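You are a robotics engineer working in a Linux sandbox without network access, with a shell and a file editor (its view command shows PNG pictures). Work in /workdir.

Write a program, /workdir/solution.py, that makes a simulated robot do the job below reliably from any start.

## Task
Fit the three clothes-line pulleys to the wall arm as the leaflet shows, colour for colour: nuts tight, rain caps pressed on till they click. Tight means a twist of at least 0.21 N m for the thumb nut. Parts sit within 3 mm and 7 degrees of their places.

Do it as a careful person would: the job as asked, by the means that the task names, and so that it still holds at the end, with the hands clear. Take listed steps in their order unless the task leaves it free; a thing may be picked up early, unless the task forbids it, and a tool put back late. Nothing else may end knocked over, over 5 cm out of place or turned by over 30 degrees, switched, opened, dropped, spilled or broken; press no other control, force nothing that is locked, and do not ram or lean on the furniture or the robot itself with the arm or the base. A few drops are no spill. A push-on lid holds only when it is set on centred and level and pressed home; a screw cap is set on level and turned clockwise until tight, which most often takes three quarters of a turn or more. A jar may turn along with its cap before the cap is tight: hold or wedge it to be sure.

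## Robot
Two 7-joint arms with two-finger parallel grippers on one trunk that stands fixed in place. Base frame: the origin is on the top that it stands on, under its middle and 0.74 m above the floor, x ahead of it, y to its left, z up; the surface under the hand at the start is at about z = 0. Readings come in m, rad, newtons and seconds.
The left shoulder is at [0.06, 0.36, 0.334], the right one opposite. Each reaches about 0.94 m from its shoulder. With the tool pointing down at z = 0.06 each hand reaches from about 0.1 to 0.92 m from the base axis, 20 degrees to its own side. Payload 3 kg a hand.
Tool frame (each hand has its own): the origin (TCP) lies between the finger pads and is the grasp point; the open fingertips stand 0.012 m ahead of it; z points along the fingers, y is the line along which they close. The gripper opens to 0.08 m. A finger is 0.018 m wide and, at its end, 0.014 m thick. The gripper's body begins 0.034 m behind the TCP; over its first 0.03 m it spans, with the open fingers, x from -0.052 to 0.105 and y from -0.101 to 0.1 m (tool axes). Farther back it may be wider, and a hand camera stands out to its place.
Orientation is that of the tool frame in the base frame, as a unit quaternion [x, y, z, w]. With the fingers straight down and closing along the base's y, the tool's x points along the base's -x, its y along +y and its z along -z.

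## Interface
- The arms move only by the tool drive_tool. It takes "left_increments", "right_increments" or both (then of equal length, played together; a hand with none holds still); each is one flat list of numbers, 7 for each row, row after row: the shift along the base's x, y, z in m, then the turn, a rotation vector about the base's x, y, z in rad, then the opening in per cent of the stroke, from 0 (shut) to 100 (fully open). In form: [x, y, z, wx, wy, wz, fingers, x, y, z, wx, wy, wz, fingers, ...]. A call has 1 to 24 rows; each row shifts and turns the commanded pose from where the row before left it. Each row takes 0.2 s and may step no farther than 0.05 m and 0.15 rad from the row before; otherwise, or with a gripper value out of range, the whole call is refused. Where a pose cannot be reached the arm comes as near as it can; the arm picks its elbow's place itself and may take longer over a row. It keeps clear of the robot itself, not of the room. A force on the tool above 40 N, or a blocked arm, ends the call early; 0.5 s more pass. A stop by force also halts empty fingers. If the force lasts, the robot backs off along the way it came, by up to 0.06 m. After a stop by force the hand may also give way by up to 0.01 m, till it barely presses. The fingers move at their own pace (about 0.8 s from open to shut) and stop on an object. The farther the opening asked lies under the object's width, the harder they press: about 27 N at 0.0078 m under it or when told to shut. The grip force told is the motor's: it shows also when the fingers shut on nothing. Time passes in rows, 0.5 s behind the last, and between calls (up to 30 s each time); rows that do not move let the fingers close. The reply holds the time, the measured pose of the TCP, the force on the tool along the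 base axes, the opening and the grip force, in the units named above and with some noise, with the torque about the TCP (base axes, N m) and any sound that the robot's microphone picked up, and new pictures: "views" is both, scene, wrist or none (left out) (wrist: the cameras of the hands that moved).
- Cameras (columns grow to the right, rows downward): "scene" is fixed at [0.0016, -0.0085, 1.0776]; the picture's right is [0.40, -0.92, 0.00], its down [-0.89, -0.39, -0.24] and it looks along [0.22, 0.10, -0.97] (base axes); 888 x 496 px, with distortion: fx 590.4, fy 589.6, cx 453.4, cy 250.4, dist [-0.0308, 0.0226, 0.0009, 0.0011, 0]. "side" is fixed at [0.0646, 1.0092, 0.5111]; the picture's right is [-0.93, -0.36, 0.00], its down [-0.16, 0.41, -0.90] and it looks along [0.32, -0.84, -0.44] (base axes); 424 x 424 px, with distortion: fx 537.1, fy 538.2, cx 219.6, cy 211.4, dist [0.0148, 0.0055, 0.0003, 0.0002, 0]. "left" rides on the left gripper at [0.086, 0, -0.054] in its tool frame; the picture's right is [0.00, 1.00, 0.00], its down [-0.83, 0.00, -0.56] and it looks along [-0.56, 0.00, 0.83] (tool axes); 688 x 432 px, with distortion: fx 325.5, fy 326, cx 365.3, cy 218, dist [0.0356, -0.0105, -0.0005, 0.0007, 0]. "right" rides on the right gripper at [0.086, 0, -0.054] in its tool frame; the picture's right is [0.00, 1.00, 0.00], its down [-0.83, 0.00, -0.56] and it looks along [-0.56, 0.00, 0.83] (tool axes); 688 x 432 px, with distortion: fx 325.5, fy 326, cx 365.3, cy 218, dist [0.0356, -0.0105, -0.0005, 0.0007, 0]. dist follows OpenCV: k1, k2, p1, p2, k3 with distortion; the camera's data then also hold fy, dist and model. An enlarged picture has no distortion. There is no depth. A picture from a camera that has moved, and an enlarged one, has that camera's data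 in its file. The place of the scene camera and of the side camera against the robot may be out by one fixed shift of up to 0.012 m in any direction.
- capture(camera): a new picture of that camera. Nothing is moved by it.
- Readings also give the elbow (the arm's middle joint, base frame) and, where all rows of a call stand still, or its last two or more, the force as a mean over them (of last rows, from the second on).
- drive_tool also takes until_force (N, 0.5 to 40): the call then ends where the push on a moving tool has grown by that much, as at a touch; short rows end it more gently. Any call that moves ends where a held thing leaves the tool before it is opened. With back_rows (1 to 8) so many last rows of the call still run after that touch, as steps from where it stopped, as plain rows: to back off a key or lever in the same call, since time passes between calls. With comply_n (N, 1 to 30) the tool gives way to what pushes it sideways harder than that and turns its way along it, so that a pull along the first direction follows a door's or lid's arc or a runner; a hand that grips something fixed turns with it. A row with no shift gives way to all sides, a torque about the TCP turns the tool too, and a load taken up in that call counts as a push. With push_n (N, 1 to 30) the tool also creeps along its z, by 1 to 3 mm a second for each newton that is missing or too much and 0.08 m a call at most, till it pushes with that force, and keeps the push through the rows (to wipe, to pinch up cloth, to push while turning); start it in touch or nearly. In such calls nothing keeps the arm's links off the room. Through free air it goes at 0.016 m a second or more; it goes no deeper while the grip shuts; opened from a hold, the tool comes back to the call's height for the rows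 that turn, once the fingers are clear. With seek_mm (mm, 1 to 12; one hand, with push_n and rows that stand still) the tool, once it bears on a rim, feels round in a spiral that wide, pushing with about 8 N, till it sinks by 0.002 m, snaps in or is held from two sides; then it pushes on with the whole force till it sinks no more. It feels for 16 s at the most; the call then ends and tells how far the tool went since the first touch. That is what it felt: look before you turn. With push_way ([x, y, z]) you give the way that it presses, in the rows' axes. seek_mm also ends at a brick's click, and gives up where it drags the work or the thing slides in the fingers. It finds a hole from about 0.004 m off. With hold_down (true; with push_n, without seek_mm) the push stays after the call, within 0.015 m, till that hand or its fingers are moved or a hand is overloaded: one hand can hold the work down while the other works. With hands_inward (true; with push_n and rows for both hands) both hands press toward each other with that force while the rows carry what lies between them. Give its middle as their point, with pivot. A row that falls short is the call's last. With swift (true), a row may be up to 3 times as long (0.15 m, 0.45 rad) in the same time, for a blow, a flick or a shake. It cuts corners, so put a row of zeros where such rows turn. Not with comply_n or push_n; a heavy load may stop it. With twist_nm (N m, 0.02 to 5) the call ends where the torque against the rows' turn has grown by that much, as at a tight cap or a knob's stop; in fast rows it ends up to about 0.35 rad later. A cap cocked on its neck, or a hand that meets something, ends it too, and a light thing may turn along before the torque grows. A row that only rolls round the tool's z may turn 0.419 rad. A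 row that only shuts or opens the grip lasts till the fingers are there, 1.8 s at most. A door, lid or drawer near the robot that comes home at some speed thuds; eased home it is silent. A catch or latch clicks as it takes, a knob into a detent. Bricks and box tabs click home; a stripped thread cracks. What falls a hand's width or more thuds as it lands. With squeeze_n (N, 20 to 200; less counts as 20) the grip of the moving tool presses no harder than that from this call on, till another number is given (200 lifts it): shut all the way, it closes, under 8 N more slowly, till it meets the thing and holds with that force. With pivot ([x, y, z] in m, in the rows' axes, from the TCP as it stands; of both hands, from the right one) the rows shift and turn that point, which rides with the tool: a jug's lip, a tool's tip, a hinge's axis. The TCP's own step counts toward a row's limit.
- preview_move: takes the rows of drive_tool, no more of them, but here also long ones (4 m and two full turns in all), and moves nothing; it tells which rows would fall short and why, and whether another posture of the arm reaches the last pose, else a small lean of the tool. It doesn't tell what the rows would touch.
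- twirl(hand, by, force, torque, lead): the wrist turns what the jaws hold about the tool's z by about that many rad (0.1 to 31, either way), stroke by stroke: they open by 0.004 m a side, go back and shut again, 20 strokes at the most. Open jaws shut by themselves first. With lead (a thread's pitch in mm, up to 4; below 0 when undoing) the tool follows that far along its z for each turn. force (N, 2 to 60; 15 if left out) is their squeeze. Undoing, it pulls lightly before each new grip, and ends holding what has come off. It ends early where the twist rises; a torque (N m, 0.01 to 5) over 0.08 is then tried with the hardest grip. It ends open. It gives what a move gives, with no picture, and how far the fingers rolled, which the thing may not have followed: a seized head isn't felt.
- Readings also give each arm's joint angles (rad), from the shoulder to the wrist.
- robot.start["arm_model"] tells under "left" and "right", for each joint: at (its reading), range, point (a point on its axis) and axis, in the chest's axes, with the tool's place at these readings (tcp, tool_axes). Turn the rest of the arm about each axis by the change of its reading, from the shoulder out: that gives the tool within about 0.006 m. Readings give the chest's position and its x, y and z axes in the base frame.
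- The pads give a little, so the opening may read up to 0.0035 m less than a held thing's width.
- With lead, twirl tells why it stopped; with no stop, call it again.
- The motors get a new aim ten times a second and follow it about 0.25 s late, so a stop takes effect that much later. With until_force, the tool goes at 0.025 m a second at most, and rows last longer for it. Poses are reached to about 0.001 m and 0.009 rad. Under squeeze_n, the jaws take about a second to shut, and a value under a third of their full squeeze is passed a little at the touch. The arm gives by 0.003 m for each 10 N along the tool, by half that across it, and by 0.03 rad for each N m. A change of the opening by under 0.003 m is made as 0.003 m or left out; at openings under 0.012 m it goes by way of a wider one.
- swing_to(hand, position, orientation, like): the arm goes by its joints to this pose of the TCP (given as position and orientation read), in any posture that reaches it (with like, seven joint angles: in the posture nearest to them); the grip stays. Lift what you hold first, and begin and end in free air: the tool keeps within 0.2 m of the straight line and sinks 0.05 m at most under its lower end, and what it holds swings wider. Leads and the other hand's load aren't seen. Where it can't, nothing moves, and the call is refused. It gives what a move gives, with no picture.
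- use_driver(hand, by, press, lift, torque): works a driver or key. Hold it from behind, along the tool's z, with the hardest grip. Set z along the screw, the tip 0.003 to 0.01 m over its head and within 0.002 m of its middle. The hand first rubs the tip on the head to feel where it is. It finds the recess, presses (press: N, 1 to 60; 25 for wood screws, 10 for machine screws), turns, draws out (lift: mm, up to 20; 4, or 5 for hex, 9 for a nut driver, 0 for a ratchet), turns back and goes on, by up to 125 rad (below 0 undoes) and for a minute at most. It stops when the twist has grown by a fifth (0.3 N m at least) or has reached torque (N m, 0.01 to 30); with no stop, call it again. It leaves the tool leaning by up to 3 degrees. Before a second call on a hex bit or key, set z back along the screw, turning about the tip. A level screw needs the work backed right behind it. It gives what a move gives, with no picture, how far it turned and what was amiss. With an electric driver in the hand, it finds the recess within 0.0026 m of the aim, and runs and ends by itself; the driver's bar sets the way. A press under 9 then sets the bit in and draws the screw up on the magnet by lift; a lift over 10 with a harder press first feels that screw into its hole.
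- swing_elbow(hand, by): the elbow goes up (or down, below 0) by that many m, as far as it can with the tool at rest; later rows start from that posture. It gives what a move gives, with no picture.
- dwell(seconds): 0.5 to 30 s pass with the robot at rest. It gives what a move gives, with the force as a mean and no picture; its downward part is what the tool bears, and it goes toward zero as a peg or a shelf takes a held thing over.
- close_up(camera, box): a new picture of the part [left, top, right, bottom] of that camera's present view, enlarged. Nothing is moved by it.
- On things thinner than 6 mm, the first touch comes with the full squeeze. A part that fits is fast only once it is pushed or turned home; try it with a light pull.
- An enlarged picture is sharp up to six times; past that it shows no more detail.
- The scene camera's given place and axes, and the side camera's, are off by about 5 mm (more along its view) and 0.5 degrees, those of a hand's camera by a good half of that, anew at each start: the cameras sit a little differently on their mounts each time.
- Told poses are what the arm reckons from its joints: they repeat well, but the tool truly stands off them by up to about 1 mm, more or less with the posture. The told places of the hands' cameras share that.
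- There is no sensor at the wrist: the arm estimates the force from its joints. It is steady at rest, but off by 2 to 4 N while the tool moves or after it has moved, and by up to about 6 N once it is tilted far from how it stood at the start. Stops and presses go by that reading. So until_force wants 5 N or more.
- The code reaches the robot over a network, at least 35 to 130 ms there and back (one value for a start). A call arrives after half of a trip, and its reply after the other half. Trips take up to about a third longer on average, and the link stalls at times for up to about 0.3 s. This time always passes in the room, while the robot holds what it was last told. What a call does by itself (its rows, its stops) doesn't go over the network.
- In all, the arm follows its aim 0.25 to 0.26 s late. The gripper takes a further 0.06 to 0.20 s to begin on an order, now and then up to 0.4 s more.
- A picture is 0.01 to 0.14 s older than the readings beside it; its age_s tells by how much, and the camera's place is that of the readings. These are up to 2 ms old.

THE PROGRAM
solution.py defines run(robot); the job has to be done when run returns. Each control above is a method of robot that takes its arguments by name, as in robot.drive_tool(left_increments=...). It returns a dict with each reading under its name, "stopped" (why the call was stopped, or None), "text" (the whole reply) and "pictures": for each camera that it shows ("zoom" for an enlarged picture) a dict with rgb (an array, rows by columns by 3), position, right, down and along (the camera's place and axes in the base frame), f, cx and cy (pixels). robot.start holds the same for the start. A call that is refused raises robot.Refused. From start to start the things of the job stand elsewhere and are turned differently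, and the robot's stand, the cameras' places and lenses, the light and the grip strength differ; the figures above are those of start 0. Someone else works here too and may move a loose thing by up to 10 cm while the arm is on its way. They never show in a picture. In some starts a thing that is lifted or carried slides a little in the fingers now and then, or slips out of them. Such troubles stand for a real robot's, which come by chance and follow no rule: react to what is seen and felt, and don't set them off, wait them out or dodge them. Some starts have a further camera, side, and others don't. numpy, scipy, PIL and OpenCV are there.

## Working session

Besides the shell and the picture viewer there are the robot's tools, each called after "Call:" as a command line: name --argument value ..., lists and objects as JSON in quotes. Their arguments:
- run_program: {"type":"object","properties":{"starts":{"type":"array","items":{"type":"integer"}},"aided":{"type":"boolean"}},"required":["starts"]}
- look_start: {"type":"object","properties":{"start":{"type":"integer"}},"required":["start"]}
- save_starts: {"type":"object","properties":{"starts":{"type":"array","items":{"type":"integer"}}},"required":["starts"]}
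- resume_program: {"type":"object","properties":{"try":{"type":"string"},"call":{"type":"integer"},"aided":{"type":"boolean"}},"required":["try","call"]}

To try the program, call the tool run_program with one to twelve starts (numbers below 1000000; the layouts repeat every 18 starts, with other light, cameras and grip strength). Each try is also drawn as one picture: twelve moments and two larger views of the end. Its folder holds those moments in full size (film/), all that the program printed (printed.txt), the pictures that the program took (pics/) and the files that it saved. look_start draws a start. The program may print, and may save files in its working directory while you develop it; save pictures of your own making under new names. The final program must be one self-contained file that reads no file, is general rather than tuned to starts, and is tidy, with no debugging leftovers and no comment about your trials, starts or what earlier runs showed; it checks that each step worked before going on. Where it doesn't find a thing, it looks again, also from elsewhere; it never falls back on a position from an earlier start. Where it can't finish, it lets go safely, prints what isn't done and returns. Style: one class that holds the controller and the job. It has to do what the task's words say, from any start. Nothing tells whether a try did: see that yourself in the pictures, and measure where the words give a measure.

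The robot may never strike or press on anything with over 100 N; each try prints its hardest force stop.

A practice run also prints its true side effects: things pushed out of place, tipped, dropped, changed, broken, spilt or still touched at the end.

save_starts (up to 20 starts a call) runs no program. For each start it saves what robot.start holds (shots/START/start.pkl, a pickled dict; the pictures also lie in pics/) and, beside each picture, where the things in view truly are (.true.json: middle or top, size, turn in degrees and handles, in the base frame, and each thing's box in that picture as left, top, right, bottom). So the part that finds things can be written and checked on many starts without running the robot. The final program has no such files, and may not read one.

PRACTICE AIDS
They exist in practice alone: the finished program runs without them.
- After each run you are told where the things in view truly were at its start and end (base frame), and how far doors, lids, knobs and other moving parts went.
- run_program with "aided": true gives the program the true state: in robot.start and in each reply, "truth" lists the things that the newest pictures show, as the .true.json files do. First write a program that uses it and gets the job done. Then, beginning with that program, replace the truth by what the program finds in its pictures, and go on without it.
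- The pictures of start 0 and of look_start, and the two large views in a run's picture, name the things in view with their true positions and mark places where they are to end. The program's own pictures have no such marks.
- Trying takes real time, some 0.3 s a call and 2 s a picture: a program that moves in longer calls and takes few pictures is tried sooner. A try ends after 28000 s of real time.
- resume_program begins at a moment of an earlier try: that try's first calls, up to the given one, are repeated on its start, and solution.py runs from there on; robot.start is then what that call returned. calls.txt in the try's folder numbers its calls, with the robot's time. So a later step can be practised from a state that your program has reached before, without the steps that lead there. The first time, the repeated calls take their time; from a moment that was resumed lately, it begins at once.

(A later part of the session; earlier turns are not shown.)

View /workdir/runs/065_start70010/film.png

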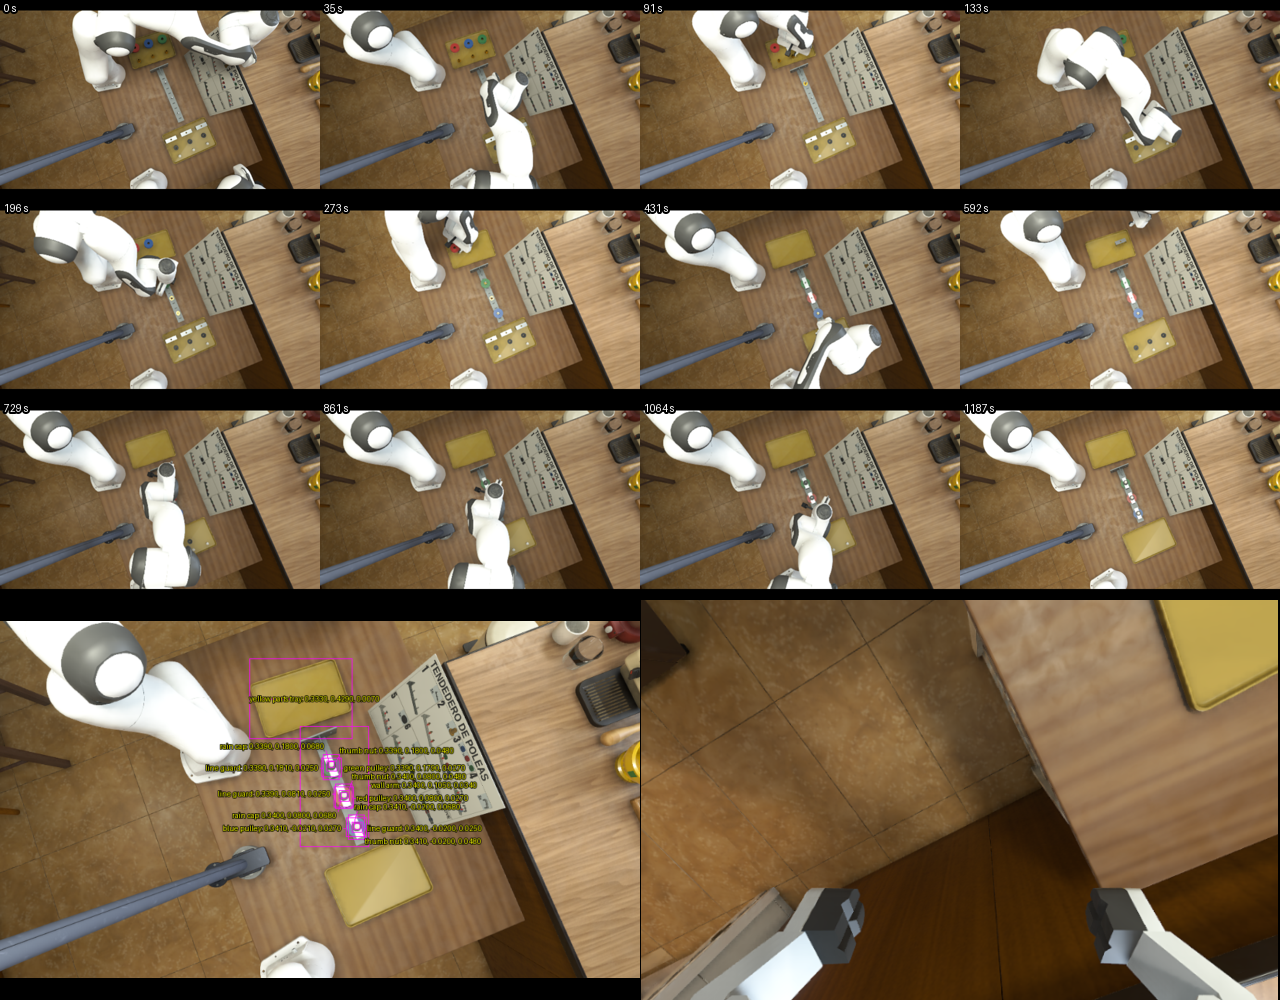

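View /workdir/runs/065_start70012/film.png

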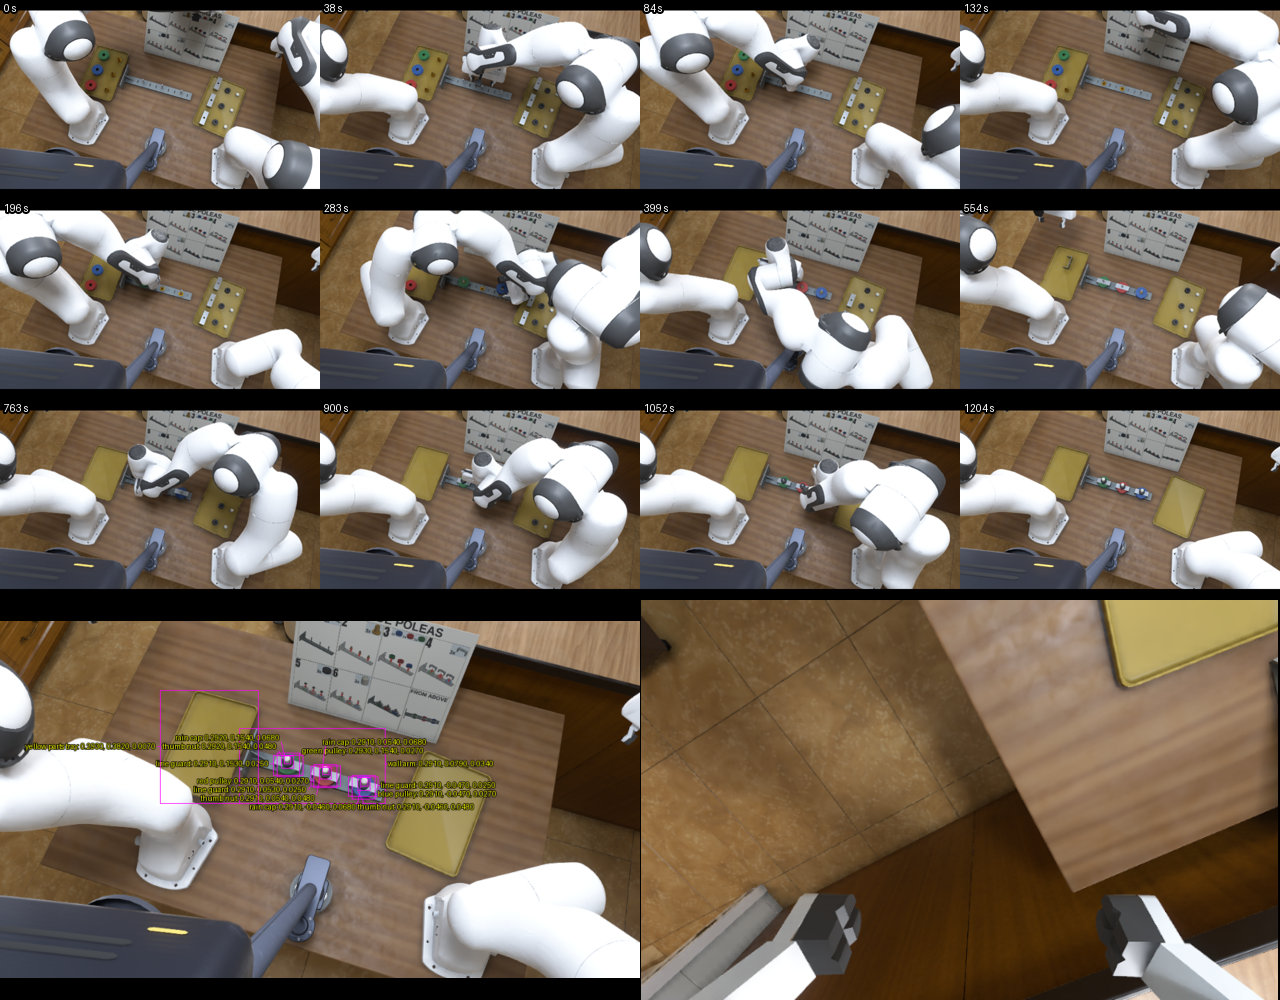

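```bash
cd /workdir; cmp solution.py runs/065_start70020/solution.py && cmp solution.py dev/solution_065.py && echo "solution.py is the tested file"; tail -4 solution.py; for d in runs/065_*; do echo "$d slips=$(grep -c 'left the tool' $d/printed.txt) $(tail -1 $d/printed.txt)"; done
```

```text
solution.py is the tested file


def run(robot):
    PulleyFitter(robot).run()
runs/065_start70009 slips=0 All three pulleys are fitted.
runs/065_start70010 slips=1 All three pulleys are fitted.
runs/065_start70011 slips=0 All three pulleys are fitted.
runs/065_start70012 slips=0 All three pulleys are fitted.
runs/065_start70013 slips=0 All three pulleys are fitted.
runs/065_start70014 slips=0 All three pulleys are fitted.
runs/065_start70015 slips=0 All three pulleys are fitted.
runs/065_start70016 slips=0 All three pulleys are fitted.
runs/065_start70017 slips=0 All three pulleys are fitted.
runs/065_start70018 slips=0 All three pulleys are fitted.
runs/065_start70019 slips=3 All three pulleys are fitted.
runs/065_start70020 slips=1 All three pulleys are fitted.
```

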